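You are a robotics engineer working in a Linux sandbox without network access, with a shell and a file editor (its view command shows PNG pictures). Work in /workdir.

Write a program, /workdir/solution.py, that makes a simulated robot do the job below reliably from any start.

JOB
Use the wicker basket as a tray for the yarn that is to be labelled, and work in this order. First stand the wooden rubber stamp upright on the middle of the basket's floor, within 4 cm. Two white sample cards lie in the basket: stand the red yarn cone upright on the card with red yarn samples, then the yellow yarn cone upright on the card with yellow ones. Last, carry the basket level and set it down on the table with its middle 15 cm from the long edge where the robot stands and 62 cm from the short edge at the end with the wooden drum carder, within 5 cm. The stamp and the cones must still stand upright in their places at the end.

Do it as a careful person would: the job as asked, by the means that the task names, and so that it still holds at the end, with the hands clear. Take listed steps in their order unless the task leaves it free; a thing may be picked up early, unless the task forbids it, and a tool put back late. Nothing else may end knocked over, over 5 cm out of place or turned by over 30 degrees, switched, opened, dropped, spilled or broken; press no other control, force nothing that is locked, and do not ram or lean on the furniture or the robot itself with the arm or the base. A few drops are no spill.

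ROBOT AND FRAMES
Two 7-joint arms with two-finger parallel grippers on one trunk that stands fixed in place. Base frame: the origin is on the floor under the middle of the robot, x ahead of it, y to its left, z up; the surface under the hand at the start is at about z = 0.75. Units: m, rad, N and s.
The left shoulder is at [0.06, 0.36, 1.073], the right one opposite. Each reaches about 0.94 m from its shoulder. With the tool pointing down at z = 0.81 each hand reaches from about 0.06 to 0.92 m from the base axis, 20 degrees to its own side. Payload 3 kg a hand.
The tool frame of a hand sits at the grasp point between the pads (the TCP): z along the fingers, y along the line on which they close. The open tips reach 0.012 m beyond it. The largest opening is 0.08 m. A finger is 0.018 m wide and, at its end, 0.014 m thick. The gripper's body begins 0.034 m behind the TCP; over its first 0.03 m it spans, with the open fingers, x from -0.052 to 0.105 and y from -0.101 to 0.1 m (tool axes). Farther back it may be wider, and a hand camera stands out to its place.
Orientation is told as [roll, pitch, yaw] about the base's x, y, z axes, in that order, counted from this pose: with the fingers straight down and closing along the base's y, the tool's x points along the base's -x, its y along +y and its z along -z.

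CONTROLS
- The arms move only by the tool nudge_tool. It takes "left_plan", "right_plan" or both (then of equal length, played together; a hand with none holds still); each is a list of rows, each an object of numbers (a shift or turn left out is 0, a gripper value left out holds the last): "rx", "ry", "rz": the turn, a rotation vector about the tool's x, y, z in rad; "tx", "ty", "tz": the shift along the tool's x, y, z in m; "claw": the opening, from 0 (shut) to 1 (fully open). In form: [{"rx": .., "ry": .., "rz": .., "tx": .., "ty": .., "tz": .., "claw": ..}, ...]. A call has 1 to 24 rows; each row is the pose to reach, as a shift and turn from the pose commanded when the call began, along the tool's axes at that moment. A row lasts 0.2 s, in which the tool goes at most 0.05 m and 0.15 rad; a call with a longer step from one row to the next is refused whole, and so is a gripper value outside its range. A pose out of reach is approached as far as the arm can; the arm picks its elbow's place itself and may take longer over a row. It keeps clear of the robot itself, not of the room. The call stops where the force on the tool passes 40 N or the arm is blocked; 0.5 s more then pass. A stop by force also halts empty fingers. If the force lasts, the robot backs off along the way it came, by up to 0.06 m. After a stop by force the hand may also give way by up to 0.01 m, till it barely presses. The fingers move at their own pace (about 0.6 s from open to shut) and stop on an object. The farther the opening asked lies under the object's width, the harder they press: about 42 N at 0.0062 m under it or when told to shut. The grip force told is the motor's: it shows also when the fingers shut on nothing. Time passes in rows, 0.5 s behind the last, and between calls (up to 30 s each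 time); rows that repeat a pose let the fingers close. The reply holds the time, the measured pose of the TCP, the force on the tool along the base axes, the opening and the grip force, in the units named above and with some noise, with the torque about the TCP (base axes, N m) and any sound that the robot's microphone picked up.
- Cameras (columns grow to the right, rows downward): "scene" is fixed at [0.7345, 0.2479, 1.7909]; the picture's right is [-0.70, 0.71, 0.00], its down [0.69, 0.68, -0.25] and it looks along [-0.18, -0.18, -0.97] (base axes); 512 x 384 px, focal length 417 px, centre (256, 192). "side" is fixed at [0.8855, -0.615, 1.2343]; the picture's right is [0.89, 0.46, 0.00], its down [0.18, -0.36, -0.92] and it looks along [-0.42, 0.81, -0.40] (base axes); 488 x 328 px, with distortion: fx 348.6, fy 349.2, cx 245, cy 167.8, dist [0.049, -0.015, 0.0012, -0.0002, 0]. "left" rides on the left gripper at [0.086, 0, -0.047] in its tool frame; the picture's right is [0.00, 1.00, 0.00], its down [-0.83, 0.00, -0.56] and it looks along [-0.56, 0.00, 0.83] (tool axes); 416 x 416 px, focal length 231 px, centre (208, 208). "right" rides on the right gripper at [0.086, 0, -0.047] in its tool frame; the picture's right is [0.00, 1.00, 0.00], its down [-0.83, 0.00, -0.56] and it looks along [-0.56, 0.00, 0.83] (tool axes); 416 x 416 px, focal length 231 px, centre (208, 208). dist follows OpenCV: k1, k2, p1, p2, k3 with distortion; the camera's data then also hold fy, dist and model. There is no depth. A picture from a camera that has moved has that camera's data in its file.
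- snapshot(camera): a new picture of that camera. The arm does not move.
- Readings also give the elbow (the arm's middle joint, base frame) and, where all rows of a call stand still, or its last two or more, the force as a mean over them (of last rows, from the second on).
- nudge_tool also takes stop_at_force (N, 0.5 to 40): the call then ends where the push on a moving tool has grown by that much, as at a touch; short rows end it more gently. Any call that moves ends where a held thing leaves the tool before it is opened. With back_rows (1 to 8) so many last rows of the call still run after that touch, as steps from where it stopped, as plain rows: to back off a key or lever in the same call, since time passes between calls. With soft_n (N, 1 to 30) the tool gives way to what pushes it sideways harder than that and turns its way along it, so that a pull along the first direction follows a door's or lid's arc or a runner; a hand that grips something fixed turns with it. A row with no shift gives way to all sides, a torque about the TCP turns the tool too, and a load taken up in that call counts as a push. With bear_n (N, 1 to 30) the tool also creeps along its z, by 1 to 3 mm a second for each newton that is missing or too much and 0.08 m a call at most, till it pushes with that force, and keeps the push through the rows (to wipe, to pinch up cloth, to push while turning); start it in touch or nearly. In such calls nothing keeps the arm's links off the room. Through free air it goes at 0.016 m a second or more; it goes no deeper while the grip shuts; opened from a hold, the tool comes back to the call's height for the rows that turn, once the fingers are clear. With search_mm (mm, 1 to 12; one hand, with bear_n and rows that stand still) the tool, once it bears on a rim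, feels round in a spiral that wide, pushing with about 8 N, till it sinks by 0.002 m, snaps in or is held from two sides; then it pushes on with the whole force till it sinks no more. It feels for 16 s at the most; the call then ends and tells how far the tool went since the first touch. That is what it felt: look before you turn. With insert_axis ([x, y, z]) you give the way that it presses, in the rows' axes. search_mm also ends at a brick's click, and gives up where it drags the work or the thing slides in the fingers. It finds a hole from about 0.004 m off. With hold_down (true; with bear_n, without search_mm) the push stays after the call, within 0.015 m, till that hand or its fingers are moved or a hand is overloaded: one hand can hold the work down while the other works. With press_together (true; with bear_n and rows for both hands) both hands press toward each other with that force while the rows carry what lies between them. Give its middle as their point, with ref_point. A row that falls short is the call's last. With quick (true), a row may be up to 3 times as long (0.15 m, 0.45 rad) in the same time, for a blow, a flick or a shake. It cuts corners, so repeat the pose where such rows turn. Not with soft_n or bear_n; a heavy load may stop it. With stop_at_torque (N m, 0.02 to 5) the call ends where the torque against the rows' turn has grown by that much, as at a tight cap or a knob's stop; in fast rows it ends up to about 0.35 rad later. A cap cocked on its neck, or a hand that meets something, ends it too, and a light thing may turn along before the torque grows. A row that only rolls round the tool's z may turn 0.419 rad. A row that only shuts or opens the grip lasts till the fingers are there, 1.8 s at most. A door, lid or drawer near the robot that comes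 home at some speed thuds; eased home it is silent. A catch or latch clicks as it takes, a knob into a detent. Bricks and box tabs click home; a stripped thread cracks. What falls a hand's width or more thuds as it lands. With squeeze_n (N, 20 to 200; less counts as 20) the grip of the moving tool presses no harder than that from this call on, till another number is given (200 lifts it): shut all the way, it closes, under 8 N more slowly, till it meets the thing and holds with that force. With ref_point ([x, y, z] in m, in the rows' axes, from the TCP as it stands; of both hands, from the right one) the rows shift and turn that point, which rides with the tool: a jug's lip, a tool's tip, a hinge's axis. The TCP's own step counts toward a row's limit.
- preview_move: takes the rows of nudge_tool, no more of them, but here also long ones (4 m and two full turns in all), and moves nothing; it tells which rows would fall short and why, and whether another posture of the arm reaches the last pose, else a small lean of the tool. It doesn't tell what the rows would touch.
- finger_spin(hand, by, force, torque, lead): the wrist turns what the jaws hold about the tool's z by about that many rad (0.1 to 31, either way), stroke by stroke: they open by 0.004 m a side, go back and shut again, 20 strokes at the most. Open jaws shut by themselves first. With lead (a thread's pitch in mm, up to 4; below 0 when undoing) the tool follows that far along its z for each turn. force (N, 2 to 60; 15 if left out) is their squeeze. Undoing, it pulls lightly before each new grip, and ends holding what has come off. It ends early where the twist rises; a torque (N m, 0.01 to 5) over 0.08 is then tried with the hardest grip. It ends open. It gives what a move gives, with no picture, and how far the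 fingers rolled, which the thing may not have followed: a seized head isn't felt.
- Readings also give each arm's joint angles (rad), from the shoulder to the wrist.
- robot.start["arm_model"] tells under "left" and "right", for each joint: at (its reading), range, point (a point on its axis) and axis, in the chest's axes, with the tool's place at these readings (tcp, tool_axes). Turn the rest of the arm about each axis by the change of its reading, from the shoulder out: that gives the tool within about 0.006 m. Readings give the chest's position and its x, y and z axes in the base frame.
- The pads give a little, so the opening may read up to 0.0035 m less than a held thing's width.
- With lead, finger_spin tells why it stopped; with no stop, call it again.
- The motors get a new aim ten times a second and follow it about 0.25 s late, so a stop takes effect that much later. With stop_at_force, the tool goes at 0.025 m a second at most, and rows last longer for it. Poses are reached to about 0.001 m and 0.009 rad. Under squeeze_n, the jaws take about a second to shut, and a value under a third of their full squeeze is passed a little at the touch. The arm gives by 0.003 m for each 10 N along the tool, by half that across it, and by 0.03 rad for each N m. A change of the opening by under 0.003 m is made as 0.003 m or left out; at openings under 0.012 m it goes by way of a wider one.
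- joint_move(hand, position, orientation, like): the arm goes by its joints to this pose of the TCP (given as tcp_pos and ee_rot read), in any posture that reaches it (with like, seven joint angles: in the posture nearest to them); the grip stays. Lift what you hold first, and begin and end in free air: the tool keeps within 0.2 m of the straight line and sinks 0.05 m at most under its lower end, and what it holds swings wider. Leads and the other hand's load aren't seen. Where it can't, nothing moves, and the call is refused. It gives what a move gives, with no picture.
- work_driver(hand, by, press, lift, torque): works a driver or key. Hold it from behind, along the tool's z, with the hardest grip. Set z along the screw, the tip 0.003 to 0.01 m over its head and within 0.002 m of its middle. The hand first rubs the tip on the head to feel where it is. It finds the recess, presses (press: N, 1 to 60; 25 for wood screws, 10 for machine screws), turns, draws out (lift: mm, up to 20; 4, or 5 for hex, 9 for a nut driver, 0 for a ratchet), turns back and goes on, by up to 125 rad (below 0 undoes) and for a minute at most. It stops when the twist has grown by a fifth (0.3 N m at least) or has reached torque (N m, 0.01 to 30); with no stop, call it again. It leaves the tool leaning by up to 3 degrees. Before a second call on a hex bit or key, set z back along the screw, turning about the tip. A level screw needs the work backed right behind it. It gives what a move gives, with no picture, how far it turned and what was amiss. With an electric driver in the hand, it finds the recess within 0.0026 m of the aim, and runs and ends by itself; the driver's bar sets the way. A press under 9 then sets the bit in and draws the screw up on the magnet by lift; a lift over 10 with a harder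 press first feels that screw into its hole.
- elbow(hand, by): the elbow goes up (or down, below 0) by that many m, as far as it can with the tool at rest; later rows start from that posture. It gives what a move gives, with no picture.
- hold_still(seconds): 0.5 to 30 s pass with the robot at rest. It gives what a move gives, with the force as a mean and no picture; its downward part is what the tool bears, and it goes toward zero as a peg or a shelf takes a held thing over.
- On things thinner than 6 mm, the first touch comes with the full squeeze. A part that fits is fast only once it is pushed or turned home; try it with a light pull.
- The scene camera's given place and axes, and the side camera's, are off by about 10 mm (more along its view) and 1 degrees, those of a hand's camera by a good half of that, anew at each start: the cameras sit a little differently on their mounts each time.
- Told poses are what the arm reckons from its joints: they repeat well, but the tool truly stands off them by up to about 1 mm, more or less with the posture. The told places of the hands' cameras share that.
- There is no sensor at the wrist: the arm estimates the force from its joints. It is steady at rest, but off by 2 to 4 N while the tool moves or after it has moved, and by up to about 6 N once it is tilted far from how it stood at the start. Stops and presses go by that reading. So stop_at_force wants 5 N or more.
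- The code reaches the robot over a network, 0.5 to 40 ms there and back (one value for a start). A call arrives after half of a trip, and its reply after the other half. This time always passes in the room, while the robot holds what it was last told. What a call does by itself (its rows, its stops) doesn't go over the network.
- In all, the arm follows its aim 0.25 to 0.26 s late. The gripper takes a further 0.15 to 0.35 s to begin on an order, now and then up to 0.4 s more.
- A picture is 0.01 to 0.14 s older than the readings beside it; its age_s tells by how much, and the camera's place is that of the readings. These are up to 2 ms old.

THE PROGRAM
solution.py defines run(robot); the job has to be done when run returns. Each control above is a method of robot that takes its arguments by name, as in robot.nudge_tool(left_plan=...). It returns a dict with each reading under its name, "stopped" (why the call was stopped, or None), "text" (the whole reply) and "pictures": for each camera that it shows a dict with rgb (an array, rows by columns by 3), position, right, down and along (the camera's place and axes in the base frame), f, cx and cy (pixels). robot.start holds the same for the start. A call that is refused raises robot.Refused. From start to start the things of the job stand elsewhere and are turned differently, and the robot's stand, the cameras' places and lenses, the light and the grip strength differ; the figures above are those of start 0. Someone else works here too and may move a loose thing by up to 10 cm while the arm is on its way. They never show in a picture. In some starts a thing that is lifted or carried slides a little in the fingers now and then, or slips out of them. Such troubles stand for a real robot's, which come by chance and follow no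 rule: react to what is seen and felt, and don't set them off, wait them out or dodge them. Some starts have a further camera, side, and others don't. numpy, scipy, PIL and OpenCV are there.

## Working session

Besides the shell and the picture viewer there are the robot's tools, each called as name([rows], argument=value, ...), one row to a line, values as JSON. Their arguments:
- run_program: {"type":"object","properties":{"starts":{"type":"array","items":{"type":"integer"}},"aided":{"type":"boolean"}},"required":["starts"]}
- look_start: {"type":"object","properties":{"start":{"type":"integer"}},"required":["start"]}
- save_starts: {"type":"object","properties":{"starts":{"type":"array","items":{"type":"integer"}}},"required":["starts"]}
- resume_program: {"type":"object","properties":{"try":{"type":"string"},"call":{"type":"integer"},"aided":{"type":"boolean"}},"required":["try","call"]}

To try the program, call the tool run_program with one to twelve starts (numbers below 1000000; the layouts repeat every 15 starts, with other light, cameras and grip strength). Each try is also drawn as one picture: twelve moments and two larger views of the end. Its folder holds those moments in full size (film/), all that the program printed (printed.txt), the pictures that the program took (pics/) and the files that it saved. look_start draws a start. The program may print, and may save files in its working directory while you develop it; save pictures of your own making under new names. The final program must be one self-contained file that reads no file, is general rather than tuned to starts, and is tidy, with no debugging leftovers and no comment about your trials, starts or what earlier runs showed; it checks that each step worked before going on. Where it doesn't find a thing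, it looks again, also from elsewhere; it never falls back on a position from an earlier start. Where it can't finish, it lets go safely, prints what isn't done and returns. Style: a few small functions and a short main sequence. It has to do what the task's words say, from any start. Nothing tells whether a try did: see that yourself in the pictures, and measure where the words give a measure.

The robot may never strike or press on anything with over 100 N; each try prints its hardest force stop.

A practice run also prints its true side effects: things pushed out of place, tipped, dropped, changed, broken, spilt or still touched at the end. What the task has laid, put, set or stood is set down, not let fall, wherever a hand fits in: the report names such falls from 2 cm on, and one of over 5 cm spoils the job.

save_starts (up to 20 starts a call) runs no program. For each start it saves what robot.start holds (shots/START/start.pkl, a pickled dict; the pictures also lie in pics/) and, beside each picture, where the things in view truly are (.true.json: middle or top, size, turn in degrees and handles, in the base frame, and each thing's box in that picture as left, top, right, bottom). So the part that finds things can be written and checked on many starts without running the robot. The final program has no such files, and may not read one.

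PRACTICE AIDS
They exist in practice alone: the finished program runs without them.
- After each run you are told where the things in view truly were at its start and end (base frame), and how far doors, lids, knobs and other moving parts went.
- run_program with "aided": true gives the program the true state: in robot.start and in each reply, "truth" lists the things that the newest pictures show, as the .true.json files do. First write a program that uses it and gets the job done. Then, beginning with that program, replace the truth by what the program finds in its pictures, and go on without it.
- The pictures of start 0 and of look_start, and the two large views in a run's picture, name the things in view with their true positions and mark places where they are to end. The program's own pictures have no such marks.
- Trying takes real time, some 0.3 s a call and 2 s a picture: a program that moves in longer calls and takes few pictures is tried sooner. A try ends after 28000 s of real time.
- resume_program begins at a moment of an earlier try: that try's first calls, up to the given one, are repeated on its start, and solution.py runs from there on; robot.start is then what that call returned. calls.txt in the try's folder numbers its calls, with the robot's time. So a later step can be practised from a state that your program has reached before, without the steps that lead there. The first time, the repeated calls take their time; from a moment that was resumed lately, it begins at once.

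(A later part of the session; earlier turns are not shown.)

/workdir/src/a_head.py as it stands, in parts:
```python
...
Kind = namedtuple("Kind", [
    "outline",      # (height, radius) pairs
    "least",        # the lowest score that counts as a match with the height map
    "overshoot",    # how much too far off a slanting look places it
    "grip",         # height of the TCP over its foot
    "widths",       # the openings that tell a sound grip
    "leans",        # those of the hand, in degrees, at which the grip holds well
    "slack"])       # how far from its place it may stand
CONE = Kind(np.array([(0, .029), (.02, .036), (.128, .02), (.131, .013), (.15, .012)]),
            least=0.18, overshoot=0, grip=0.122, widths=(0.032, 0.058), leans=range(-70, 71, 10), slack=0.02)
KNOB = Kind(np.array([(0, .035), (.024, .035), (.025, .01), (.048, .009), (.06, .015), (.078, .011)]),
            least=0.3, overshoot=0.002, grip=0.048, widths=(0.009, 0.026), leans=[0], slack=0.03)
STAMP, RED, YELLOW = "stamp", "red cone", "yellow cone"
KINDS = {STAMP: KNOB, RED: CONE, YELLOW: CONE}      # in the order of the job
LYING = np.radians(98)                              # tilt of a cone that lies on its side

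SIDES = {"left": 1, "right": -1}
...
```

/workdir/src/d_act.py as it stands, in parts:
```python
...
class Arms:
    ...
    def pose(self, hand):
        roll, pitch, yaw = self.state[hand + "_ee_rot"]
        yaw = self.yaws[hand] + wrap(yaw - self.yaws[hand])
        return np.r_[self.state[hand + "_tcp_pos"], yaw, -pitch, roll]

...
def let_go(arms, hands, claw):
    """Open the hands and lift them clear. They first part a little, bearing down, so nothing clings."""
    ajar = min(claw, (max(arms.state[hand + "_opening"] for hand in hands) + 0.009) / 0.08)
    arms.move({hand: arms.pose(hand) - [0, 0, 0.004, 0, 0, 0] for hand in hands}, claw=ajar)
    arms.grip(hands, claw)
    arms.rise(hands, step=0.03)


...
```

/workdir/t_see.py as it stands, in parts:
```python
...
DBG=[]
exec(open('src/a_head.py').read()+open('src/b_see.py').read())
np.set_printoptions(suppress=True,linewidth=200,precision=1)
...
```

```bash
cd /workdir && cat src/d_act.py && cat src/z_dev.py && cat build.py
```

```text
# ---------------------------------------------------------------- the robot

class Arms:
    """Moves the hands through poses in the base frame and looks through their cameras."""

    def __init__(self, robot):
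        self.robot, self.state = robot, robot.start
        self.yaws, self.offsets = dict.fromkeys(SIDES, 0.0), {}

    def pose(self, hand):
        roll, pitch, yaw = self.state[hand + "_ee_rot"]
        yaw = self.yaws[hand] + wrap(yaw - self.yaws[hand])
        return np.r_[self.state[hand + "_tcp_pos"], yaw, -pitch, roll]

    def holds(self, hand, widths):
        return widths[0] < self.state[hand + "_opening"] < widths[1]

    def lost(self):
        return "left the tool" in (self.state["stopped"] or "")

    def move(self, ways, step=0.045, claw=None, **options):
        """Play each hand's pose, or list of poses, together. True if they arrived."""
        def row(start, pose):
            axes = tool_axes(start)
            spin = Rotation.from_matrix(axes.T @ tool_axes(pose)).as_rotvec()
            values = np.r_[(pose - start)[:3] @ axes, spin].tolist()
            grip = {} if claw is None else {"claw": claw}
            return dict(zip(("tx", "ty", "tz", "rx", "ry", "rz"), values), **grip)

        todo = list(np.stack([np.atleast_2d(way) for way in ways.values()], axis=1))
        while todo:
            poses = [np.array([self.pose(hand) for hand in ways])]
            while todo and len(poses) <= 20:
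                gap = todo[0] - poses[-1]
                count = np.ceil(max(np.linalg.norm(gap[:, :3], axis=1).max() / step,
                                    np.abs(gap[:, 3:]).sum(axis=1).max() / 0.14, 1))
                poses.append(poses[-1] + gap / count)
                if count == 1:
                    todo.pop(0)
            plans = {hand + "_plan": [row(poses[0][i], pose[i]) for pose in poses[1:]]
                     for i, hand in enumerate(ways)}
            try:
                self.state = self.robot.nudge_tool(**plans, **options)
            except self.robot.Refused:
                return False
            self.yaws.update(zip(ways, (poses[0] + poses[-1])[:, 3] / 2))
            miss = np.abs(poses[-1] - [self.pose(hand) for hand in ways])
            if self.state["stopped"] or (miss > [0.015] * 3 + [0.1] * 3).any():
                return False
        return True

    def grip(self, hands, claw, **options):
        self.move({hand: self.pose(hand) for hand in hands}, claw=claw, **options)

    def rise(self, hands, step=0.045):
        poses = {hand: self.pose(hand) for hand in hands}
        self.move({h: with_z(p, max(p[2], hover(p)[2])) for h, p in poses.items()}, step)

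    def pictures(self, poses):
        """Each hand's picture, taken once it has come to rest at its pose."""
        self.move({hand: [pose] * 4 for hand, pose in poses.items()}, claw=1)
        return {hand: self.robot.snapshot(camera=hand)["pictures"][hand] for hand in poses}

    def view(self, hand, pose):
        return as_view(self.pictures({hand: pose})[hand], self.offsets.get(hand, np.zeros(3)))

    def scan(self, poses, spread):
        """The points seen from five places around each hand's pose, and the middle views."""
        shots = [self.pictures({hand: pose + [x, y, 0, 0, 0, 0] for hand, pose in poses.items()})
                 for x, y in spread * np.array([(1, 0), (0, 1), (-1, 0), (0, -1), (0, 0)])]
        for hand in poses.keys() - self.offsets.keys():
            self.offsets[hand] = mount_offset([shot[hand] for shot in shots])
        views = [[as_view(shot[hand], self.offsets[hand]) for shot in shots] for hand in poses]
        return np.vstack([point_cloud(v) for v in views]), [v[-1] for v in views]


# ---------------------------------------------------------------- the steps

def parked(hand):
    return np.array([0.45, 0.58 * SIDES[hand], 1.15, 0, 0, 0])


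def look_for_corner(arms):
    """The corner of the table between the robot's edge and the drum carder's end, on its right."""
    for x, y in [(0.55, -0.65), (0.48, -0.78), (0.62, -0.72)]:
        corner = find_corner(arms.view("right", np.array([x, y, 1.15, 0, -0.2, 0])))
        if corner is not None:
            return corner
    raise Stuck("the corner of the table wasn't found")


def survey(arms, corner, first=0):
    """Where the basket and the three things are; adds looks from other places until all are seen."""
    arms.rise(SIDES)
    scans = []
    for x, *ys in np.roll(LOOKOUTS, -first, axis=0):
        scans.append(arms.scan({hand: np.array([x, y, 1.13, 0, -0.2, 0]) for hand, y in zip(SIDES, ys)}, 0.04))
        top = height_map(np.vstack([points for points, _ in scans]))
        basket = find_basket(top, least=0.5)
        if basket is not None:
            strip = np.abs(top[..., 0] - corner[0] - 0.18) < 0.19
            top[~strip | (top[..., 1] < corner[1] + 0.25), 2] = np.nan
            things = find_things(top, [view for _, views in scans for view in views], basket)
            if things:
                return Scene(corner, basket, things)
    raise Stuck("the basket, both cones and the upright stamp weren't all to be seen")


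def look_for_cards(arms, basket):
    hand = "left" if basket[1] > 0 else "right"
    for x, y, z in [(0, 0, 0.99), (-0.02, 0.03, 1.03), (0.02, -0.03, 0.97)]:
        cards = find_cards(arms.view(hand, np.r_[basket[:2] + [x, y], z, basket[2], 0, 0]), basket)
        if cards:
            return cards
    raise Stuck("the two sample cards weren't told apart")


def let_go(arms, hands, claw):
    """Open the hands and lift them clear. They first part a little, bearing down, so nothing clings."""
    ajar = min(claw, (max(arms.state[hand + "_opening"] for hand in hands) + 0.009) / 0.08)
    arms.move({hand: arms.pose(hand) - [0, 0, 0.004, 0, 0, 0] for hand in hands}, claw=ajar)
    arms.grip(hands, claw)
    arms.rise(hands, step=0.03)


def pick_up(arms, scene, hand, name, pose, pick):
    """Look at the thing from close by and take hold of it. Returns its pose as seen."""
    kind, lookout = KINDS[name], hover(np.r_[pick[:4], np.clip(pick[4], -0.55, 0.35), 0])
    top = height_map(arms.scan({hand: lookout}, 0.02)[0])
    wipe_basket(top, scene.basket)
    for other, place in scene.things.items():
        wipe_thing(top, KINDS[other], place)
    top[np.linalg.norm(top[..., :2] - pick[:2], axis=-1) > 0.06 + 0.05 * pose[4], 2] = np.nan
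    seen = find_shape(top, scene.basket, kind, pose[4])
    if seen is None:
        raise Missed(f"the {name} wasn't found from close by")
    seen[:3] -= kind.overshoot * turn(pick[3])[:, 0]
    aim = np.r_[grip_point(kind, seen), pick[3] + wrap(seen[3] - pose[3]), pick[4:]]
    if np.linalg.norm((aim - pick)[:3]) > 0.02 or abs(aim[3] - pick[3]) > 0.4:
        raise Missed(f"the {name} wasn't where it had been seen")
    if not (arms.move({hand: hover(aim)}) and arms.move({hand: aim}, stop_at_force=10)):
        raise Missed(f"the hand didn't get down to the {name}")
    arms.grip([hand], 0, squeeze_n=40)
    if not arms.holds(hand, kind.widths):
        let_go(arms, [hand], 1)
        raise Missed(f"the grip on the {name} wasn't sound")
    return seen


def carry_and_set_down(arms, scene, hand, load, spot):
    """True if the held thing has come to stand at this hand pose."""
    way = carry_way(scene, hand, load, arms.pose(hand), spot)
    if arms.move({hand: np.vstack([way, with_z(spot, spot[2] + 0.035)])}):
        arms.move({hand: with_z(spot, spot[2] - 0.012)}, step=0.003, stop_at_force=6)
    return not arms.lost() and np.linalg.norm((arms.pose(hand) - spot)[:3]) < 0.03


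def move_thing(arms, scene, name, target):
    """Take a thing to its target, or one stage nearer. True if it was set down at the target."""
    kind, pose = KINDS[name], scene.things[name]
    scene = scene._replace(things={n: p for n, p in scene.things.items() if n != name})
    for leans in (kind.leans, (-5, 5), (-10, 10), (-20, 20)):
        plan = plan_move(scene, kind._replace(leans=leans), pose, target)
        if plan:
            break
    else:
        raise Missed(f"no hand can take the {name} to its place")
    hand, pick, place = plan
    arms.move({other: parked(other) for other in SIDES if other != hand})
    pose = pick_up(arms, scene, hand, name, pose, pick)
    pick = arms.pose(hand)
    load = (solid(kind, 0.008) @ turn(*pose[3:]).T + pose[:3] - pick[:3]) @ tool_axes(pick)
    arrived = carry_and_set_down(arms, scene, hand, load, place)
    if not (arrived or arms.lost() or carry_and_set_down(arms, scene, hand, load, pick) or arms.lost()):
        arms.move({hand: with_z(arms.pose(hand), pick[2] - 0.012)}, stop_at_force=6)
    let_go(arms, [hand], 0.8)
    return arrived and np.linalg.norm(place[:2] - target) < 0.01


def take_basket(arms, basket, end):
    """Look at the basket from close by and grip both short sides. Returns its pose as seen."""
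    lookouts = {hand: np.r_[grip[:2] - [0.03, 0], 1.02, grip[3], 0, 0]
                for hand, grip in rim_grips(basket, end).items()}
    seen = find_basket(height_map(arms.scan(lookouts, 0.025)[0]), least=0.3)
    if seen is None or np.linalg.norm(seen[:2] - basket[:2]) > 0.03:
        raise Missed("the basket wasn't where it had been seen")
    grips = rim_grips(seen, end)
    ways = {hand: [hover(grip), with_z(grip, RIM + 0.05)] for hand, grip in grips.items()}
    if not (arms.move(ways, claw=0.5) and arms.move(grips, stop_at_force=10)):
        raise Missed("the hands didn't get down to the basket's rim")
    arms.grip(SIDES, 0, squeeze_n=200)
    if not all(arms.holds(hand, WALL_WIDTHS) for hand in SIDES):
        let_go(arms, SIDES, 0.5)
        raise Missed("the grip on the basket wasn't sound")
    return seen


def carry_basket(arms, basket, goal):
    """Carry the basket just over the table in short stages; set it down at the goal, or if it slides."""
    end = np.r_[goal, 0]
    basket = take_basket(arms, basket, end)
    heights = {hand: arms.pose(hand)[2] for hand in SIDES}
    widths = {hand: arms.state[hand + "_opening"] + np.array([-0.0015, 0.008]) for hand in SIDES}
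    squared = np.r_[end[0], 0.75 * basket[1] + 0.25 * end[1], 0]
    for place in np.vstack([np.linspace(basket, squared, 4), np.linspace(squared, end, 9)[1:]]):
        poses = {hand: arms.pose(hand) for hand in SIDES}
        moved = arms.move({hand: np.r_[from_basket(place, to_basket(basket, pose[:2])), heights[hand] + 0.03,
                                       pose[3] + place[2] - basket[2], pose[4:]]
                           for hand, pose in poses.items()}, step=0.025)
        if not (moved and all(arms.holds(hand, widths[hand]) for hand in SIDES)):
            break
        basket = place
    for hands in (SIDES, ["left"], ["right"]):
        arms.move({hand: with_z(arms.pose(hand), heights[hand] - 0.005) for hand in hands}, stop_at_force=10)
    let_go(arms, SIDES, 0.5)


def still_standing(scene, places, names):
    """The names up to the first thing that isn't seen upright in its place in the basket."""
    def stands(name):
        pose = scene.things[name]
        off = np.linalg.norm(to_basket(scene.basket, pose[:2]) - places[name])
        return off < KINDS[name].slack and not pose[4]

    return list(takewhile(stands, names))


def run(robot):
    arms, placed, done, misses = Arms(robot), [], [], 0
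    try:
        scene = survey(arms, look_for_corner(arms))
        goal = scene.corner + FROM_CORNER
        places = {STAMP: np.zeros(2), **look_for_cards(arms, scene.basket)}
        for _ in range(ROUNDS):
            try:
                if len(done) < len(KINDS):
                    name = list(KINDS)[len(done)]
                    arrived = move_thing(arms, scene, name, from_basket(scene.basket, places[name]))
                    placed = done + [name] if arrived else done
                elif np.linalg.norm(scene.basket[:2] - goal) > 0.025:
                    carry_basket(arms, scene.basket, goal)
                else:
                    print("Done: the loaded basket stands in its place.")
                    return
                misses = 0
            except Missed as why:
                misses += 1
                if misses > len(LOOKOUTS):
                    raise Stuck(why)
            scene = survey(arms, scene.corner, first=misses)
            done = still_standing(scene, places, placed)
        raise Stuck("too many tries")
    except Stuck as why:
        todo = [f"the {name}" for name in KINDS if name not in done] + ["the basket"]
        print(f"Stopped: {why}. Not put in place: {', '.join(todo)}.")


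import pickle, sys, time
DBG=[]
_run=run
def _traced(name):
    f=globals()[name]
    def g(*a,**k):
        t=time.process_time()
        try: r=f(*a,**k)
        except (Missed,Stuck) as e:
            print('>>',name,'RAISED',e,DBG); DBG.clear(); raise
        if name in('survey',): show=(r.basket,r.things)
        elif name=='carry_way': show=(len(r),r[:,2].max())
        else: show=r
        print('>>',name,[x for x in a if isinstance(x,str)],show,' '.join(str(d).replace('np.float64','').replace('np.float32','') for d in DBG),'cpu %.1f'%(time.process_time()-t)); DBG.clear(); return r
    globals()[name]=g
for _n in('survey','look_for_corner','look_for_cards','plan_move','pick_up','move_thing','carry_basket','carry_way','take_basket','mount_offset'): _traced(_n)
class _Spy:
    def __init__(s,robot): s.r=robot; s.start=robot.start; s.Refused=robot.Refused; s.log=[('start',robot.start)]; s.n=0
    def snapshot(s,camera):
        r=s.r.snapshot(camera=camera); s.log.append(('snap',r)); s.n+=1; return r
    def nudge_tool(s,**k):
        r=s.r.nudge_tool(**k); s.log.append(('move',r)); s.n+=1
        hs=[h for h in SIDES if h+'_plan' in k]
        if k[hs[0]+'_plan'][0].get('claw')!=1 or r['stopped']:
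            print('   #%d %.1f rows %d'%(s.n,r['clock'],len(k[hs[0]+'_plan'])),{a:b for a,b in k.items() if 'plan' not in a} or '',[(h[0],r[h+'_tcp_pos'],r[h+'_contact_force'],r[h+'_opening']) for h in hs],(r['stopped'] or '')[:110],r.get('heard') or '')
        return r
    def __getattr__(s,n): return getattr(s.r,n)
def run(robot):
    spy=_Spy(robot); out=sys.stdout; sys.stdout=open('out.txt','w',buffering=1); np.set_printoptions(suppress=True,linewidth=250,precision=3)
    try: _run(spy)
    finally:
        sys.stdout=out; L=open('out.txt').read().splitlines(); print(L[-1],'| slips',sum('left the tool' in l for l in L),'| missed',sum('RAISED' in l and ('move_thing' in l or 'carry_basket' in l) for l in L),'| moves',sum('>> move_thing' in l for l in L),'carries',sum('>> carry_basket' in l for l in L))
        pickle.dump(spy.log,open('log.pkl','wb'))
import glob,sys
s=''.join(open(f).read() for f in sorted(glob.glob('src/[a-d]_*.py')))
if 'dev' in sys.argv: s+=open('src/z_dev.py').read()
else: s=''.join(l for l in s.splitlines(True) if 'DBG' not in l)
open('solution.py','w').write(s); compile(s,'solution.py','exec'); print(len(s.splitlines()),'lines')
```

```bash
cd /workdir && cat src/b_see.py
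```

```text
# ---------------------------------------------------------------- seeing

def mount_offset(pictures):
    """How far a hand camera sits off its told place, from where it sees the open fingertips."""
    inner, end = np.array([0.04, 0.0456, 0.1021]), np.array([0.04, 0.0307, 0.0920])
    brightest = np.max([p["rgb"].max(axis=2) for p in pictures], axis=0)
    dark = cv2.morphologyEx(np.uint8(brightest[245:350] < 130), cv2.MORPH_OPEN, np.ones((7, 7)))
    tips = []
    for first, inner_side in ((70, 1), (246, 0)):
        blobs = cv2.connectedComponentsWithStats(dark[:, first:first + 100])[2][1:]
        if not len(blobs):
            return np.zeros(3)
        u, v, width = blobs[blobs[:, 4].argmax(), :3]
        tips.append((first + u + inner_side * width, 245 + v))
    f, (u, v) = pictures[0]["f"], np.mean(tips, axis=0) - [pictures[0]["cx"], pictures[0]["cy"]]
    depth = 2 * inner[0] * f / (tips[1][0] - tips[0][0])
    along = inner[2] - depth
    offset = np.array([-u / f * depth, end[1] - v / f * (end[2] - along), along])
    return offset if np.abs(offset).max() < 0.025 else np.zeros(3)


def as_view(picture, offset):
    f, axes = picture["f"], np.array([picture[k] for k in ("right", "down", "along")])
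    lens = np.array([[f, 0, picture["cx"] - 0.5], [0, f, picture["cy"] - 0.5], [0, 0, 1]])
    eye = picture["position"] + offset @ axes
    return View(lens @ np.c_[axes, -axes @ eye], eye, picture["rgb"])


def log_colours(view, points):
    """Logarithm of the RGB that a view shows at these points; nan outside the picture."""
    image = points @ view.matrix[:, :3].T + view.matrix[:, 3]
    pixels = np.atleast_3d(image[..., :2] / image[..., 2:]).reshape(len(points), -1, 2)
    rgb = cv2.remap(np.log(np.float32(view.rgb) + 8), np.float32(pixels), None,
                    cv2.INTER_LINEAR, borderValue=(np.nan,) * 3)
    return rgb.reshape(points.shape)


def point_cloud(views):
    """The last view's pixels at the level where the other views agree, scaled to fit the table."""
    def blur(image, sigma=1.8):
        return cv2.GaussianBlur(image, (0, 0), sigma)

    def onto(view, z):
        return np.c_[view.matrix[:, :2], view.matrix[:, 2:] @ [z, 1]]

    greys = [np.log(np.float32(view.rgb) + 12).mean(axis=2) for view in views]
    *others, own = [blur(grey, 0.7) - blur(grey, 2.5) for grey in greys]
    levels, energy, match = TABLE + span(-0.021, 0.189, 0.003), blur(own * own) + 1e-4, []
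    for z in levels:
        warped = [cv2.warpPerspective(other, onto(views[-1], z) @ np.linalg.inv(onto(view, z)),
                                      own.shape[::-1]) for other, view in zip(others, views)]
        alike = [2 * blur(w * own) / (blur(w * w) + energy) for w in warped]
        match.append((sum(alike) - np.min(alike, axis=0)) / (len(alike) - 1))
    level = np.uint8(np.argmax(match, axis=0))
    smooth = cv2.blur(np.float32(cv2.absdiff(cv2.medianBlur(level, 7), level) < 3), (5, 5))
    v, u = np.nonzero((np.max(match, axis=0) > 0.55) & (smooth > 0.7) & (level < len(levels) - 1))
    eye, rays = views[-1].eye, np.c_[u, v, np.ones(len(u))] @ np.linalg.inv(views[-1].matrix[:, :3]).T
    z = levels[level[v, u]]
    scale = (eye[2] - TABLE) / (eye[2] - np.percentile(np.r_[TABLE, z[z < TABLE + 0.025]], 40))
    points = eye + rays * (scale * (z - eye[2]) / rays[:, 2])[:, None]
    return points[rays[:, 2] < -0.4]


def cells(xy):
    index = np.clip(np.rint((xy - MAP_CORNER) / CELL).astype(int), 0, np.array(MAP_SIZE) - 1)
    return index[..., 0], index[..., 1]


def height_map(points):
    """[x, y, z] of the highest point in each cell of the table; z is nan where there is none."""
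    top = at_height(MAP_CORNER + CELL * grid(*map(np.arange, MAP_SIZE)), np.nan)
    np.fmax.at(top[..., 2], cells(points[:, :2]), points[:, 2])
    top[[0, -1], :, 2] = top[:, [0, -1], 2] = np.nan
    return top


def fit(top, surface, spots, yaws):
    """Score and [x, y, yaw] of the place where a shape's upper surface matches the map best."""
    weights = (surface[:, 2] - TABLE) ** 3

    def scores(spots, yaw):
        turned = surface @ turn(yaw).T
        gap = np.abs(top[..., 2][cells(spots[:, None] + turned[:, :2])] - turned[:, 2])
        return np.nan_to_num(np.exp(-(gap / 0.015) ** 2) - 0.5 * (gap > 0.03)) @ weights / weights.sum()

    if not len(spots):
        return 0.0, None
    coarse = np.array([scores(spots, yaw) for yaw in yaws])
    k, n = np.unravel_index(coarse.argmax(), coarse.shape)
    spots = spots[n] + grid(*[span(-0.012, 0.012, 0.002)] * 2).reshape(-1, 2)
    yaws = yaws[k] + span(-1, 1, 0.2) * np.ptp(yaws[:2])
    fine = np.array([scores(spots, yaw) for yaw in yaws])
    share = np.exp((fine - fine.max()) / 0.04)
    return fine.max(), np.r_[share.sum(axis=0) @ spots, share.sum(axis=1) @ yaws] / share.sum()


def find_basket(top, least):
    """The pose at which the rim matches the map best, or None if it scores under `least`."""
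    xy = grid(span(-0.13, 0.13, 0.007), span(-0.19, 0.19, 0.007))
    rim = at_height(xy[np.abs(outside_rim(np.zeros(3), xy)) < 0.008], RIM)
    spots = top[::4, ::4, :2].reshape(-1, 2)
    high = np.float32(np.abs(top[..., 2] - RIM) < 0.012)
    around = cv2.blur(high, (135, 135))[::4, ::4].ravel()
    score, basket = fit(top, rim[::3], spots[around > 0.7 * around.max()], span(-0.8, 0.8, 0.06))
    DBG.append(('basket',round(score,2)))
    return basket if score > least else None


def find_shape(top, basket, kind, tilt):
    """The best-matching pose of a shape with this tilt, or None."""
    points = solid(kind, 0.004) @ turn(0, tilt).T
    points = points[np.argsort(-points[:, 2])]
    surface = points[np.unique(np.rint(points[:, :2] / 0.004), axis=0, return_index=True)[1]]
    peak = surface[surface[:, 2] > points[0, 2] - 0.003].mean(axis=0) * [1, 1, 0]
    lift = -points[-1, 2]
    surface = surface - peak + [0, 0, TABLE + lift + 0.003]
    spots = top[::2, ::2][np.abs(top[::2, ::2, 2] - surface[:, 2].max()) < 0.015, :2]
    score, place = fit(top, surface, spots, span(-np.pi, np.pi, 0.25) if tilt else np.zeros(1))
    DBG.append((('cone' if kind is CONE else 'knob')+('L' if tilt else ''),round(score,2)))
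    if score < kind.least:
        return None
    xy = place[:2] - (turn(place[2]) @ peak)[:2]
    return np.r_[xy, ground(basket, xy) + lift, place[2], tilt]


def redness(tints):
    """Near 1 for red and near 0 for yellow, from samples of log(R / G) and log(G / B)."""
    red, yellow = np.nansum(tints, axis=0)
    return red / (red + yellow + 1e-9)


def yarn_redness(views, pose):
    yarn = solid(CONE, 0.005)
    yarn = yarn[(yarn[:, 2] > 0.07) & (yarn[:, 2] < 0.12)] * [0.8, 0.8, 1]
    nearest = min(views, key=lambda view: np.linalg.norm(view.eye - pose[:3]))
    return redness(-np.diff(log_colours(nearest, yarn @ turn(*pose[3:]).T + pose[:3])))


def wipe_basket(top, basket):
    top[np.abs(outside_rim(basket, top[..., :2]) + 0.004) < 0.022, 2] = np.nan


def wipe_thing(top, kind, pose):
    top[outside_thing(kind, pose, top) < 0.015, 2] = np.nan


def find_things(top, views, basket):
    """The poses of all three things by name, or None. What is found is wiped off the map."""
    wipe_basket(top, basket)
    cones = []
    for tilt in (0, 0, LYING, LYING):
        pose = find_shape(top, basket, CONE, tilt) if len(cones) < 2 else None
        if pose is not None:
            cones.append(pose)
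            wipe_thing(top, CONE, pose)
    stamp = find_shape(top, basket, KNOB, 0)
    if stamp is None or len(cones) < 2:
        return None
    yellow, red = sorted(cones, key=lambda pose: yarn_redness(views, pose))
    DBG.append(('hue',round(yarn_redness(views,yellow),2),round(yarn_redness(views,red),2)))
    return {STAMP: stamp, RED: red, YELLOW: yellow}


def find_cards(view, basket):
    """The middle of each cone's card in the basket's frame, or None."""
    xy = grid(span(-0.11, 0.11, 0.002), span(-0.16, 0.16, 0.002))
    rgb = log_colours(view, at_height(from_basket(basket, xy), FLOOR))
    white = np.nan_to_num(rgb[..., 2] - rgb[..., 0], nan=-1)
    white = cv2.threshold(cv2.normalize(white, None, 0, 255, cv2.NORM_MINMAX, cv2.CV_8U), 0, 1, cv2.THRESH_OTSU)[1]
    cover = cv2.blur(np.float32(white), tuple(np.int32(HALF_CARD[::-1] / 0.001)), borderType=cv2.BORDER_CONSTANT)
    cards = []
    for half in (xy[..., 1] < -0.04, xy[..., 1] > 0.04):
        middle = xy[half & (cover >= cover[half].max() - 0.01)].mean(axis=0)
        card = rgb[(np.abs(xy - middle) < HALF_CARD - 0.007).all(axis=-1)]
        tint = -np.diff(card - np.nanmedian(card, axis=0), axis=1)
        samples = tint[tint.sum(axis=1) >= np.nanpercentile(tint.sum(axis=1), 90)]
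        cards.append((redness(samples), cover[half].max(), middle))
    yellow, red = sorted(cards, key=lambda card: card[0])
    DBG.append(('cards',np.round([yellow[0],red[0],yellow[1],red[1]],2)))
    if min(red[1], yellow[1]) > 0.5 and red[0] - yellow[0] > 0.1:
        return {RED: red[2], YELLOW: yellow[2]}


def find_corner(view):
    """[x, y] of the table's near right corner, where reddish wood meets the floor, or None."""
    xs, ys = span(0.35, 0.8, 0.004), span(-1.15, -0.5, 0.004)
    rgb = log_colours(view, at_height(grid(xs, ys), TABLE))
    wood = rgb[..., 0] - rgb[..., 1]

    def edge(band, places):
        line = np.ma.median(np.ma.masked_invalid(band), axis=1).filled(np.nan)
        rise = np.nan_to_num(np.convolve(line, [1, 1, 1, 0, -1, -1, -1], "valid") / 3)
        return places[3 + rise.argmax()], rise.max()

    x, step_x = edge(wood[:, ys > -0.72], xs)
    y, step_y = edge(wood[(xs > x + 0.02) & (xs < x + 0.15)].T, ys)
    DBG.append(('corner',round(step_x,2),round(step_y,2)))
    return np.array([x, y]) if min(step_x, step_y) > 0.12 else None
```

```bash
cd /workdir && cat e8.py && cat t_pl.py && cat chk.py && cat err2.py && cat exp.py && ls runs | tail -20
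```

```text
def run(robot):
    a=Arms(robot); h='right'; res={}; rng=np.random.default_rng(int(robot.start['left_tcp_pos'][0]*1e4))
    def st():
        t=[t for t in a.state['truth'] if 'stamp' in t['name']][0]; return np.array(t['centre']),t['tilt']
    a.move({'left':parked('left')}); a.move({h:np.r_[0.62,-0.35,0.97,0,0,0]},claw=1)
    X=[t for t in robot.start['truth'] if 'strip' in t['name']][0]['top'][0]; M=np.array([X+0.02,-0.44]); log=open('log.txt','w',buffering=1)
    modes=[(0.0445,40,0.009),(0.0445,40,0.011)]*2
    for n in range(70):
        c,t=st(); z,sq,pr=mode=modes[n%4]; ex=rng.choice([-1,1])*rng.uniform(0,7) if n else 0; y=rng.uniform(-0.2,0.2) if n else 0.0
        if t>10: print('tipped at',n); break
        p=np.r_[c[:2]+ex/1000*np.array([np.cos(y),np.sin(y)]),0.75+z,y,0,0]
        if n==0: a.move({h:[with_z(p,0.97),with_z(p,0.85)]})
        a.move({h:with_z(a.pose(h),0.85)},claw=1); a.move({h:[with_z(p,0.85),with_z(p,0.81),p]},claw=1); zz=a.pose(h)[2]; a.grip([h],0,squeeze_n=sq); o1=a.state[h+'_opening']; s1=(a.pose(h)[:3]-st()[0])[0]*1000
        P=lambda dx,dy=0,zz=0.85:np.r_[M+[dx,dy],zz,y,0,0]
        a.move({h:[with_z(p,0.85),P(0.05,0.06),P(-0.04),P(0.05,-0.06),P(0),P(0,0,0.803)]})
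        if a.lost():
            res.setdefault(mode,[]).append(f'LOST({s1:.0f},{o1*1000:.0f})'); print(n,mode,'LOST',ex,o1,a.pose(h),st(),file=log); a.move({h:with_z(a.pose(h),0.86)},claw=1); c,t=st(); a.move({h:np.r_[c[:2],0.86,0,0,0]}); continue
        sl=(a.pose(h)[:3]-st()[0])[0]*1000
        a.move({h:P(0,0,0.783)},step=0.003,stop_at_force=6); c=st()[0]; o=a.state[h+'_opening']; f0=a.state[h+'_contact_force'][2]; z0=a.pose(h)[2]
        a.move({h:a.pose(h)-[0,0,pr,0,0,0]},claw=(o+0.009)/0.08); f=a.state[h+'_contact_force'][2]; d1=np.linalg.norm(st()[0]-c)*1000
        a.grip([h],0.8); d=np.linalg.norm(st()[0]-c)*1000
        print(n,mode,'ex %.1f zz %.4f o %.1f %.1f slide %.1f %.1f z %.4f f %.0f %.0f d %.0f %.0f'%(ex,zz,o1*1000,o*1000,s1,sl,z0,f0,f,d1,d),st()[1],file=log)
        res.setdefault(mode,[]).append(f'{d:.0f}'+('' if o<0.016 else 'u')+(f'@{sl:.0f}' if d>6 else ''))
        for k in range(4):
            if d<10: break
            a.move({h:a.pose(h)+[0,0,0.006,0,0,0]}); a.grip([h],0.3); c=st()[0]; a.move({h:with_z(a.pose(h),0.784)}); a.grip([h],0.8); d=np.linalg.norm(st()[0]-c)*1000; print('   retry',d,a.state[h+'_contact_force'],file=log)
    for k,v in res.items(): print(k,*v)
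import pickle,glob,sys,time,numpy as np
DBG=[]
exec(''.join(open(f).read() for f in sorted(glob.glob('src/[a-d]_*.py'))))
from show import sheet,lab
np.set_printoptions(suppress=True,linewidth=200,precision=2)
NAMES={STAMP:'rubber stamp',RED:'red yarn cone',YELLOW:'yellow yarn cone'}
def draw(scene,ways,t):
    xy=MAP_CORNER+CELL*grid(*map(np.arange,MAP_SIZE)); im=np.full(MAP_SIZE+(3,),200,np.uint8)
    im[xy[...,0]<scene.corner[0]]=90; im[room(scene,at_height(xy,FLOOR+0.02))<0]=(120,80,40)
    for w,c in ways:
        for p in w:
            i,j=cells(p[:2]); cv2.circle(im,(int(j),int(i)),max(1,int((p[2]-0.9)*30)),c,1)
    return lab(im[30:200,120:480][::-1,::-1],t)
if __name__=='__main__':
  ims=[]
  for f in sorted(glob.glob('cache/*.pkl')):
    T=pickle.load(open(f,'rb'))[2]['truth']; tb=T['wicker basket']; b=np.r_[tb['centre'][:2],wrap(2*np.radians(tb['yaw']-90))/2]
    corner=np.array(T['pine table front strip']['top'][:2])+[0.02,-0.33]-FROM_CORNER
    things={n:np.r_[T[t]['centre'][:2],TABLE,0,0] for n,t in NAMES.items()}; ways=[]; print(f,{h:g[:5] for h,g in rim_grips(b,np.r_[corner+FROM_CORNER,0]).items()})
    for n,tn,c in((STAMP,'wicker basket',(0,0,0)),(RED,'red yarn sample card',(255,0,0)),(YELLOW,'yellow yarn sample card',(0,130,0))):
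        target=np.array(T[tn]['centre'][:2])
        for _ in range(3):
            t0=time.time(); pose=things.pop(n); sc=Scene(corner,b,things); h,pick,place=plan_move(sc,KINDS[n],pose,target); t1=time.time()
            load=(solid(KINDS[n],0.008)+pose[:3]-pick[:3])@tool_axes(pick); w=carry_way(sc,h,load,pick,place); ways.append((w,c))
            print('  ',n[:3],h[0],pick[:5],place[:5],'foot',(w[:,2].max()-KINDS[n].grip).round(3),'reach',round(reach(h,*w),3),round(t1-t0,1),round(time.time()-t1,1))
            things[n]=np.r_[place[:2],ground(b,place[:2]),0,0]
            if np.linalg.norm(place[:2]-target)<0.01: break
    ims.append(draw(Scene(corner,b,things),ways,f[10:-4]))
  sheet(ims,cols=3,size=1.4)
"""Summarise dev runs from their logs."""
import pickle,sys,glob,numpy as np
for d in sorted(sum([glob.glob('runs/'+a+'*') for a in sys.argv[1:]],[])):
    log=pickle.load(open(d+'/log.pkl','rb')); T={}; tilt=0; lift=0; F=0
    for tag,r in log:
        for t in r.get('truth',[]):
            T[t['name']]=t
            if t['name']=='wicker basket': tilt=max(tilt,t['tilt']); lift=max(lift,t['centre'][2]-0.815)
        for h in('left','right'):
            if h+'_contact_force' in r: F=max(F,np.linalg.norm(r[h+'_contact_force']))
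    c=lambda n:np.array(T[n]['centre'][:2]); mm=lambda v:int(np.linalg.norm(v)*1000)
    goal=np.array(T['pine table front strip']['top'][:2])+[0.02,-0.33]
    L=open(d+'/out.txt').read()
    print(d[5:],'goal',mm(c('wicker basket')-goal),'stamp',mm(c('rubber stamp')-c('wicker basket')),'red',mm(c('red yarn cone')-c('red yarn sample card')),'yel',mm(c('yellow yarn cone')-c('yellow yarn sample card')),'tilts',[T[n]['tilt'] for n in('rubber stamp','red yarn cone','yellow yarn cone')],'btilt',tilt,'lift %.3f'%lift,'F %.0f'%F,'slips',L.count('left the tool'),'nopick',L.count("RAISED"),L.splitlines()[-1][:50])
"""Offsets of the things from the TCP, in the hand's frame: before the grip, after it, at set-down."""
import pickle,sys,glob,re,numpy as np
R=[]
for d in sorted(sum([glob.glob('runs/'+a+'*') for a in sys.argv[2:]],[])):
    log=pickle.load(open(d+'/log.pkl','rb')); L=open(d+'/out.txt').read().splitlines(); out=[]
    def off(n,h):
        T={}
        for t,r in log[:n+1]:
            for x in r.get('truth',[]): T[x['name']]=x
        r=log[n][1]; p=np.array(r[h+'_tcp_pos']); y=r[h+'_ee_rot'][2]
        t=min([t for k,t in T.items() if 'cone' in k or 'stamp' in k],key=lambda t:np.linalg.norm(t['centre'][:2]-p[:2]))
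        v=(p[:2]-t['centre'][:2])*1000; return t['name'],v@[np.cos(y),np.sin(y)],v@[-np.sin(y),np.cos(y)],r[h+'_opening']*1000
    for i,l in enumerate(L):
        m=re.match(r"\s+#(\d+) .*'squeeze_n': 40.*\('(.)'",l)
        if m:
            n=int(m[1]); h={'l':'left','r':'right'}[m[2]]; a,b,c=off(n-1,h),off(n,h),off(n+1,h)
            if sys.argv[1] in a[0]: out.append('%s(%+.0f %+.0f|%+.0f o%.0f|%+.0f o%.0f)'%(h[0],a[1],a[2],b[1],b[3],c[1],c[3])); R.append((a[1],a[2],b[1],c[1]))
    print(d[5:],*out)
R=np.array(R); R=R[np.abs(R[:,3])<15]; print(R.mean(0).round(1),R.std(0).round(1),np.abs(R).max(0).round(1))
import glob,sys
s=''.join(open(f).read() for f in sorted(glob.glob('src/[a-d]_*.py')))+'\nDBG=[]\n'+open(sys.argv[1]).read()
open('solution.py','w').write(s)
035_start213
035_start214
035_start215
035_start216
035_start217
035_start218
035_start219
035_start220
035_start221
035_start222
035_start223
036_start221
037_start212
037_start221
038_start204
038_start212
038_start221
039_start204
039_start210
039_start221
```

```bash
cd /workdir && python3 - <<'E'
import re
p='src/a_head.py'; s=open(p).read()
s=s.replace('''    "leans",        # those of the hand, in degrees, at which the grip holds well
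    "slack"])       # how far from its place it may stand
CONE = Kind(np.array([(0, .029), (.02, .036), (.128, .02), (.131, .013), (.15, .012)]),
            least=0.18, overshoot=0, grip=0.122, widths=(0.032, 0.058), leans=range(-70, 71, 10), slack=0.02)
KNOB = Kind(np.array([(0, .035), (.024, .035), (.025, .01), (.048, .009), (.06, .015), (.078, .011)]),
            least=0.3, overshoot=0.002, grip=0.048, widths=(0.009, 0.026), leans=[0], slack=0.03)
''','''    "leans",        # those of the hand, in degrees, at which the grip holds well
    "press",        # how far the hand bears down while it lets go
    "slack"])       # how far from its place it may stand
CONE = Kind(np.array([(0, .029), (.02, .036), (.128, .02), (.131, .013), (.15, .012)]),
            least=0.18, overshoot=0, grip=0.122, widths=(0.032, 0.058), leans=range(-70, 71, 10),
            press=0.004, slack=0.02)
KNOB = Kind(np.array([(0, .035), (.024, .035), (.025, .01), (.048, .009), (.06, .015), (.078, .011)]),
            least=0.3, overshoot=0.002, grip=0.0445, widths=(0.009, 0.026), leans=[0],
            press=0.01, slack=0.03)
''')
open(p,'w').write(s)
p='src/d_act.py'; s=open(p).read()
s=s.replace('def let_go(arms, hands, claw):','def let_go(arms, hands, claw, press=0.004):').replace('arms.pose(hand) - [0, 0, 0.004, 0, 0, 0] for hand in hands}, claw=ajar','arms.pose(hand) - [0, 0, press, 0, 0, 0] for hand in hands}, claw=ajar')
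s=s.replace('    let_go(arms, [hand], 0.8)\n','    let_go(arms, [hand], 0.8, kind.press)\n')
open(p,'w').write(s)
E
python3 build.py dev; python3 t_pl.py 2>&1 | grep -E "cache|sta" | cut -c1-150
```

```text
769 lines
cache/008_start0.pkl {'left': array([0.69, 0.47, 0.86, 0.  , 0.  ]), 'right': array([0.69, 0.13, 0.86, 0.  , 0.  ])}
   sta r [ 0.73 -0.18  0.79  1.57  0.  ] [0.6  0.02 0.79 0.87 0.  ] foot 0.898 reach 0.611 1.2 0.2
   sta l [0.6  0.02 0.79 0.87 0.  ] [0.69 0.3  0.8  0.7  0.  ] foot 0.913 reach 0.552 0.1 0.2
cache/008_start10.pkl {'left': array([0.8 , 0.48, 0.86, 0.09, 0.1 ]), 'right': array([0.75, 0.13, 0.86, 0.09, 0.2 ])}
   sta r [ 0.72 -0.27  0.79 -0.09  0.  ] [0.66 0.   0.79 0.44 0.  ] foot 0.858 reach 0.615 0.7 0.1
   sta l [ 0.66  0.    0.79 -0.96  0.  ] [ 0.77  0.3   0.8  -0.61  0.  ] foot 0.913 reach 0.649 0.0 0.1
cache/008_start3.pkl {'left': array([0.58, 0.54, 0.86, 0.17, 0.  ]), 'right': array([0.64, 0.2 , 0.86, 0.17, 0.  ])}
   sta r [ 0.66 -0.18  0.79  0.17  0.  ] [ 0.55 -0.22  0.79  0.7   0.  ] foot 0.818 reach 0.535 1.1 0.1
   sta l [ 0.55 -0.22  0.79 -0.7   0.  ] [ 0.61  0.37  0.8  -0.52  0.  ] foot 0.913 reach 0.678 0.1 0.2
cache/009_start11.pkl {'left': array([0.68, 0.48, 0.86, 0.02, 0.  ]), 'right': array([0.68, 0.13, 0.86, 0.02, 0.  ])}
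   sta r [ 0.61 -0.33  0.79  0.89  0.  ] [0.6  0.   0.79 0.89 0.  ] foot 0.858 reach 0.565 1.1 0.1
   sta l [ 0.6   0.    0.79 -0.86  0.  ] [ 0.68  0.3   0.8  -0.68  0.  ] foot 0.913 reach 0.565 0.0 0.1
cache/009_start12.pkl {'left': array([0.64, 0.56, 0.86, 0.1 , 0.  ]), 'right': array([0.67, 0.21, 0.86, 0.1 , 0.1 ])}
   sta r [ 0.73 -0.18  0.79  0.28  0.  ] [ 0.6  -0.17  0.79  0.28  0.  ] foot 0.808 reach 0.603 1.0 0.1
   sta l [ 0.6  -0.17  0.79 -0.59  0.  ] [ 0.66  0.38  0.8  -0.59  0.  ] foot 0.913 reach 0.698 0.0 0.2
cache/009_start13.pkl {'left': array([0.6 , 0.42, 0.86, 0.14, 0.  ]), 'right': array([0.64, 0.08, 0.86, 0.14, 0.  ])}
   sta r [ 0.6  -0.25  0.79  0.31  0.  ] [ 0.55 -0.22  0.79  0.31  0.  ] foot 0.808 reach 0.465 0.6 0.1
   sta l [ 0.55 -0.22  0.79 -0.56  0.  ] [ 0.62  0.25  0.8  -0.56  0.  ] foot 0.913 reach 0.678 0.0 0.2
cache/009_start14.pkl {'left': array([ 0.7 ,  0.46,  0.86, -0.07,  0.  ]), 'right': array([ 0.67,  0.12,  0.86, -0.07,  0.  ])}
   sta r [ 0.69 -0.24  0.79 -0.24  0.  ] [ 0.6  -0.03  0.79 -0.59  0.  ] foot 0.863 reach 0.621 0.8 0.2
   sta l [ 0.6  -0.03  0.79 -0.59  0.  ] [ 0.69  0.29  0.8  -0.77  0.  ] foot 0.913 reach 0.579 0.1 0.2
cache/009_start15.pkl {'left': array([0.69, 0.47, 0.86, 0.  , 0.  ]), 'right': array([0.69, 0.13, 0.86, 0.  , 0.  ])}
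   sta r [ 0.73 -0.18  0.79  1.57  0.  ] [0.6  0.02 0.79 0.87 0.  ] foot 0.898 reach 0.611 0.8 0.1
   sta l [0.6  0.02 0.79 0.87 0.  ] [0.69 0.3  0.8  0.7  0.  ] foot 0.913 reach 0.552 0.1 0.1
cache/009_start2.pkl {'left': array([0.7 , 0.48, 0.86, 0.09, 0.  ]), 'right': array([0.73, 0.13, 0.86, 0.09, 0.1 ])}
   sta r [ 0.7  -0.35  0.79  0.09  0.  ] [ 0.65 -0.05  0.79  0.09  0.  ] foot 0.858 reach 0.574 0.9 0.1
   sta l [ 0.65 -0.05  0.79 -0.61  0.  ] [ 0.72  0.3   0.8  -0.61  0.  ] foot 0.913 reach 0.627 0.1 0.1
cache/009_start4.pkl {'left': array([ 0.71,  0.46,  0.86, -0.05,  0.  ]), 'right': array([ 0.69,  0.11,  0.86, -0.05,  0.  ])}
   sta r [ 0.77 -0.22  0.79  1.17  0.  ] [0.66 0.02 0.79 1.17 0.  ] foot 0.898 reach 0.668 0.6 0.1
   sta l [0.66 0.02 0.79 1.17 0.  ] [0.7  0.28 0.8  0.65 0.  ] foot 0.913 reach 0.599 0.0 0.1
cache/009_start5.pkl {'left': array([0.66, 0.28, 0.86, 0.17, 0.  ]), 'right': array([ 0.72, -0.06,  0.86,  0.17,  0.  ])}
   sta r [ 0.71 -0.28  0.79  1.57  0.  ] [0.69 0.11 0.8  0.87 0.  ] foot 0.913 reach 0.7 0.1 0.1
cache/009_start6.pkl {'left': array([ 0.61,  0.48,  0.86, -0.05,  0.  ]), 'right': array([ 0.59,  0.13,  0.86, -0.05,  0.  ])}
   sta l [ 0.65 -0.16  0.79 -0.58  0.  ] [ 0.6   0.31  0.8  -0.75  0.  ] foot 0.913 reach 0.695 0.1 0.2
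cache/009_start7.pkl {'left': array([ 0.65,  0.47,  0.86, -0.07,  0.  ]), 'right': array([ 0.62,  0.13,  0.86, -0.07,  0.  ])}
   sta r [ 0.71 -0.13  0.79  0.8   0.  ] [ 0.59 -0.15  0.79  0.8   0.  ] foot 0.808 reach 0.601 0.9 0.1
   sta l [ 0.59 -0.15  0.79 -0.77  0.  ] [ 0.64  0.3   0.8  -0.77  0.  ] foot 0.913 reach 0.661 0.0 0.2
cache/009_start8.pkl {'left': array([0.66, 0.63, 0.86, 0.03, 0.  ]), 'right': array([0.59, 0.28, 0.86, 0.03, 0.  ])}
   sta l [ 0.59 -0.17  0.79 -0.49  0.  ] [ 0.63  0.46  0.8  -0.66  0.  ] foot 0.913 reach 0.661 0.1 0.3
cache/009_start9.pkl {'left': array([0.69, 0.37, 0.86, 0.  , 0.  ]), 'right': array([0.69, 0.03, 0.86, 0.  , 0.  ])}
   sta r [ 0.63 -0.25  0.79  1.05  0.  ] [ 0.6  -0.2   0.79  1.05  0.  ] foot 0.808 reach 0.491 0.8 0.1
   sta l [ 0.6  -0.2   0.79 -0.7   0.  ] [ 0.69  0.2   0.8  -0.7   0.  ] foot 0.913 reach 0.701 0.1 0.2
```

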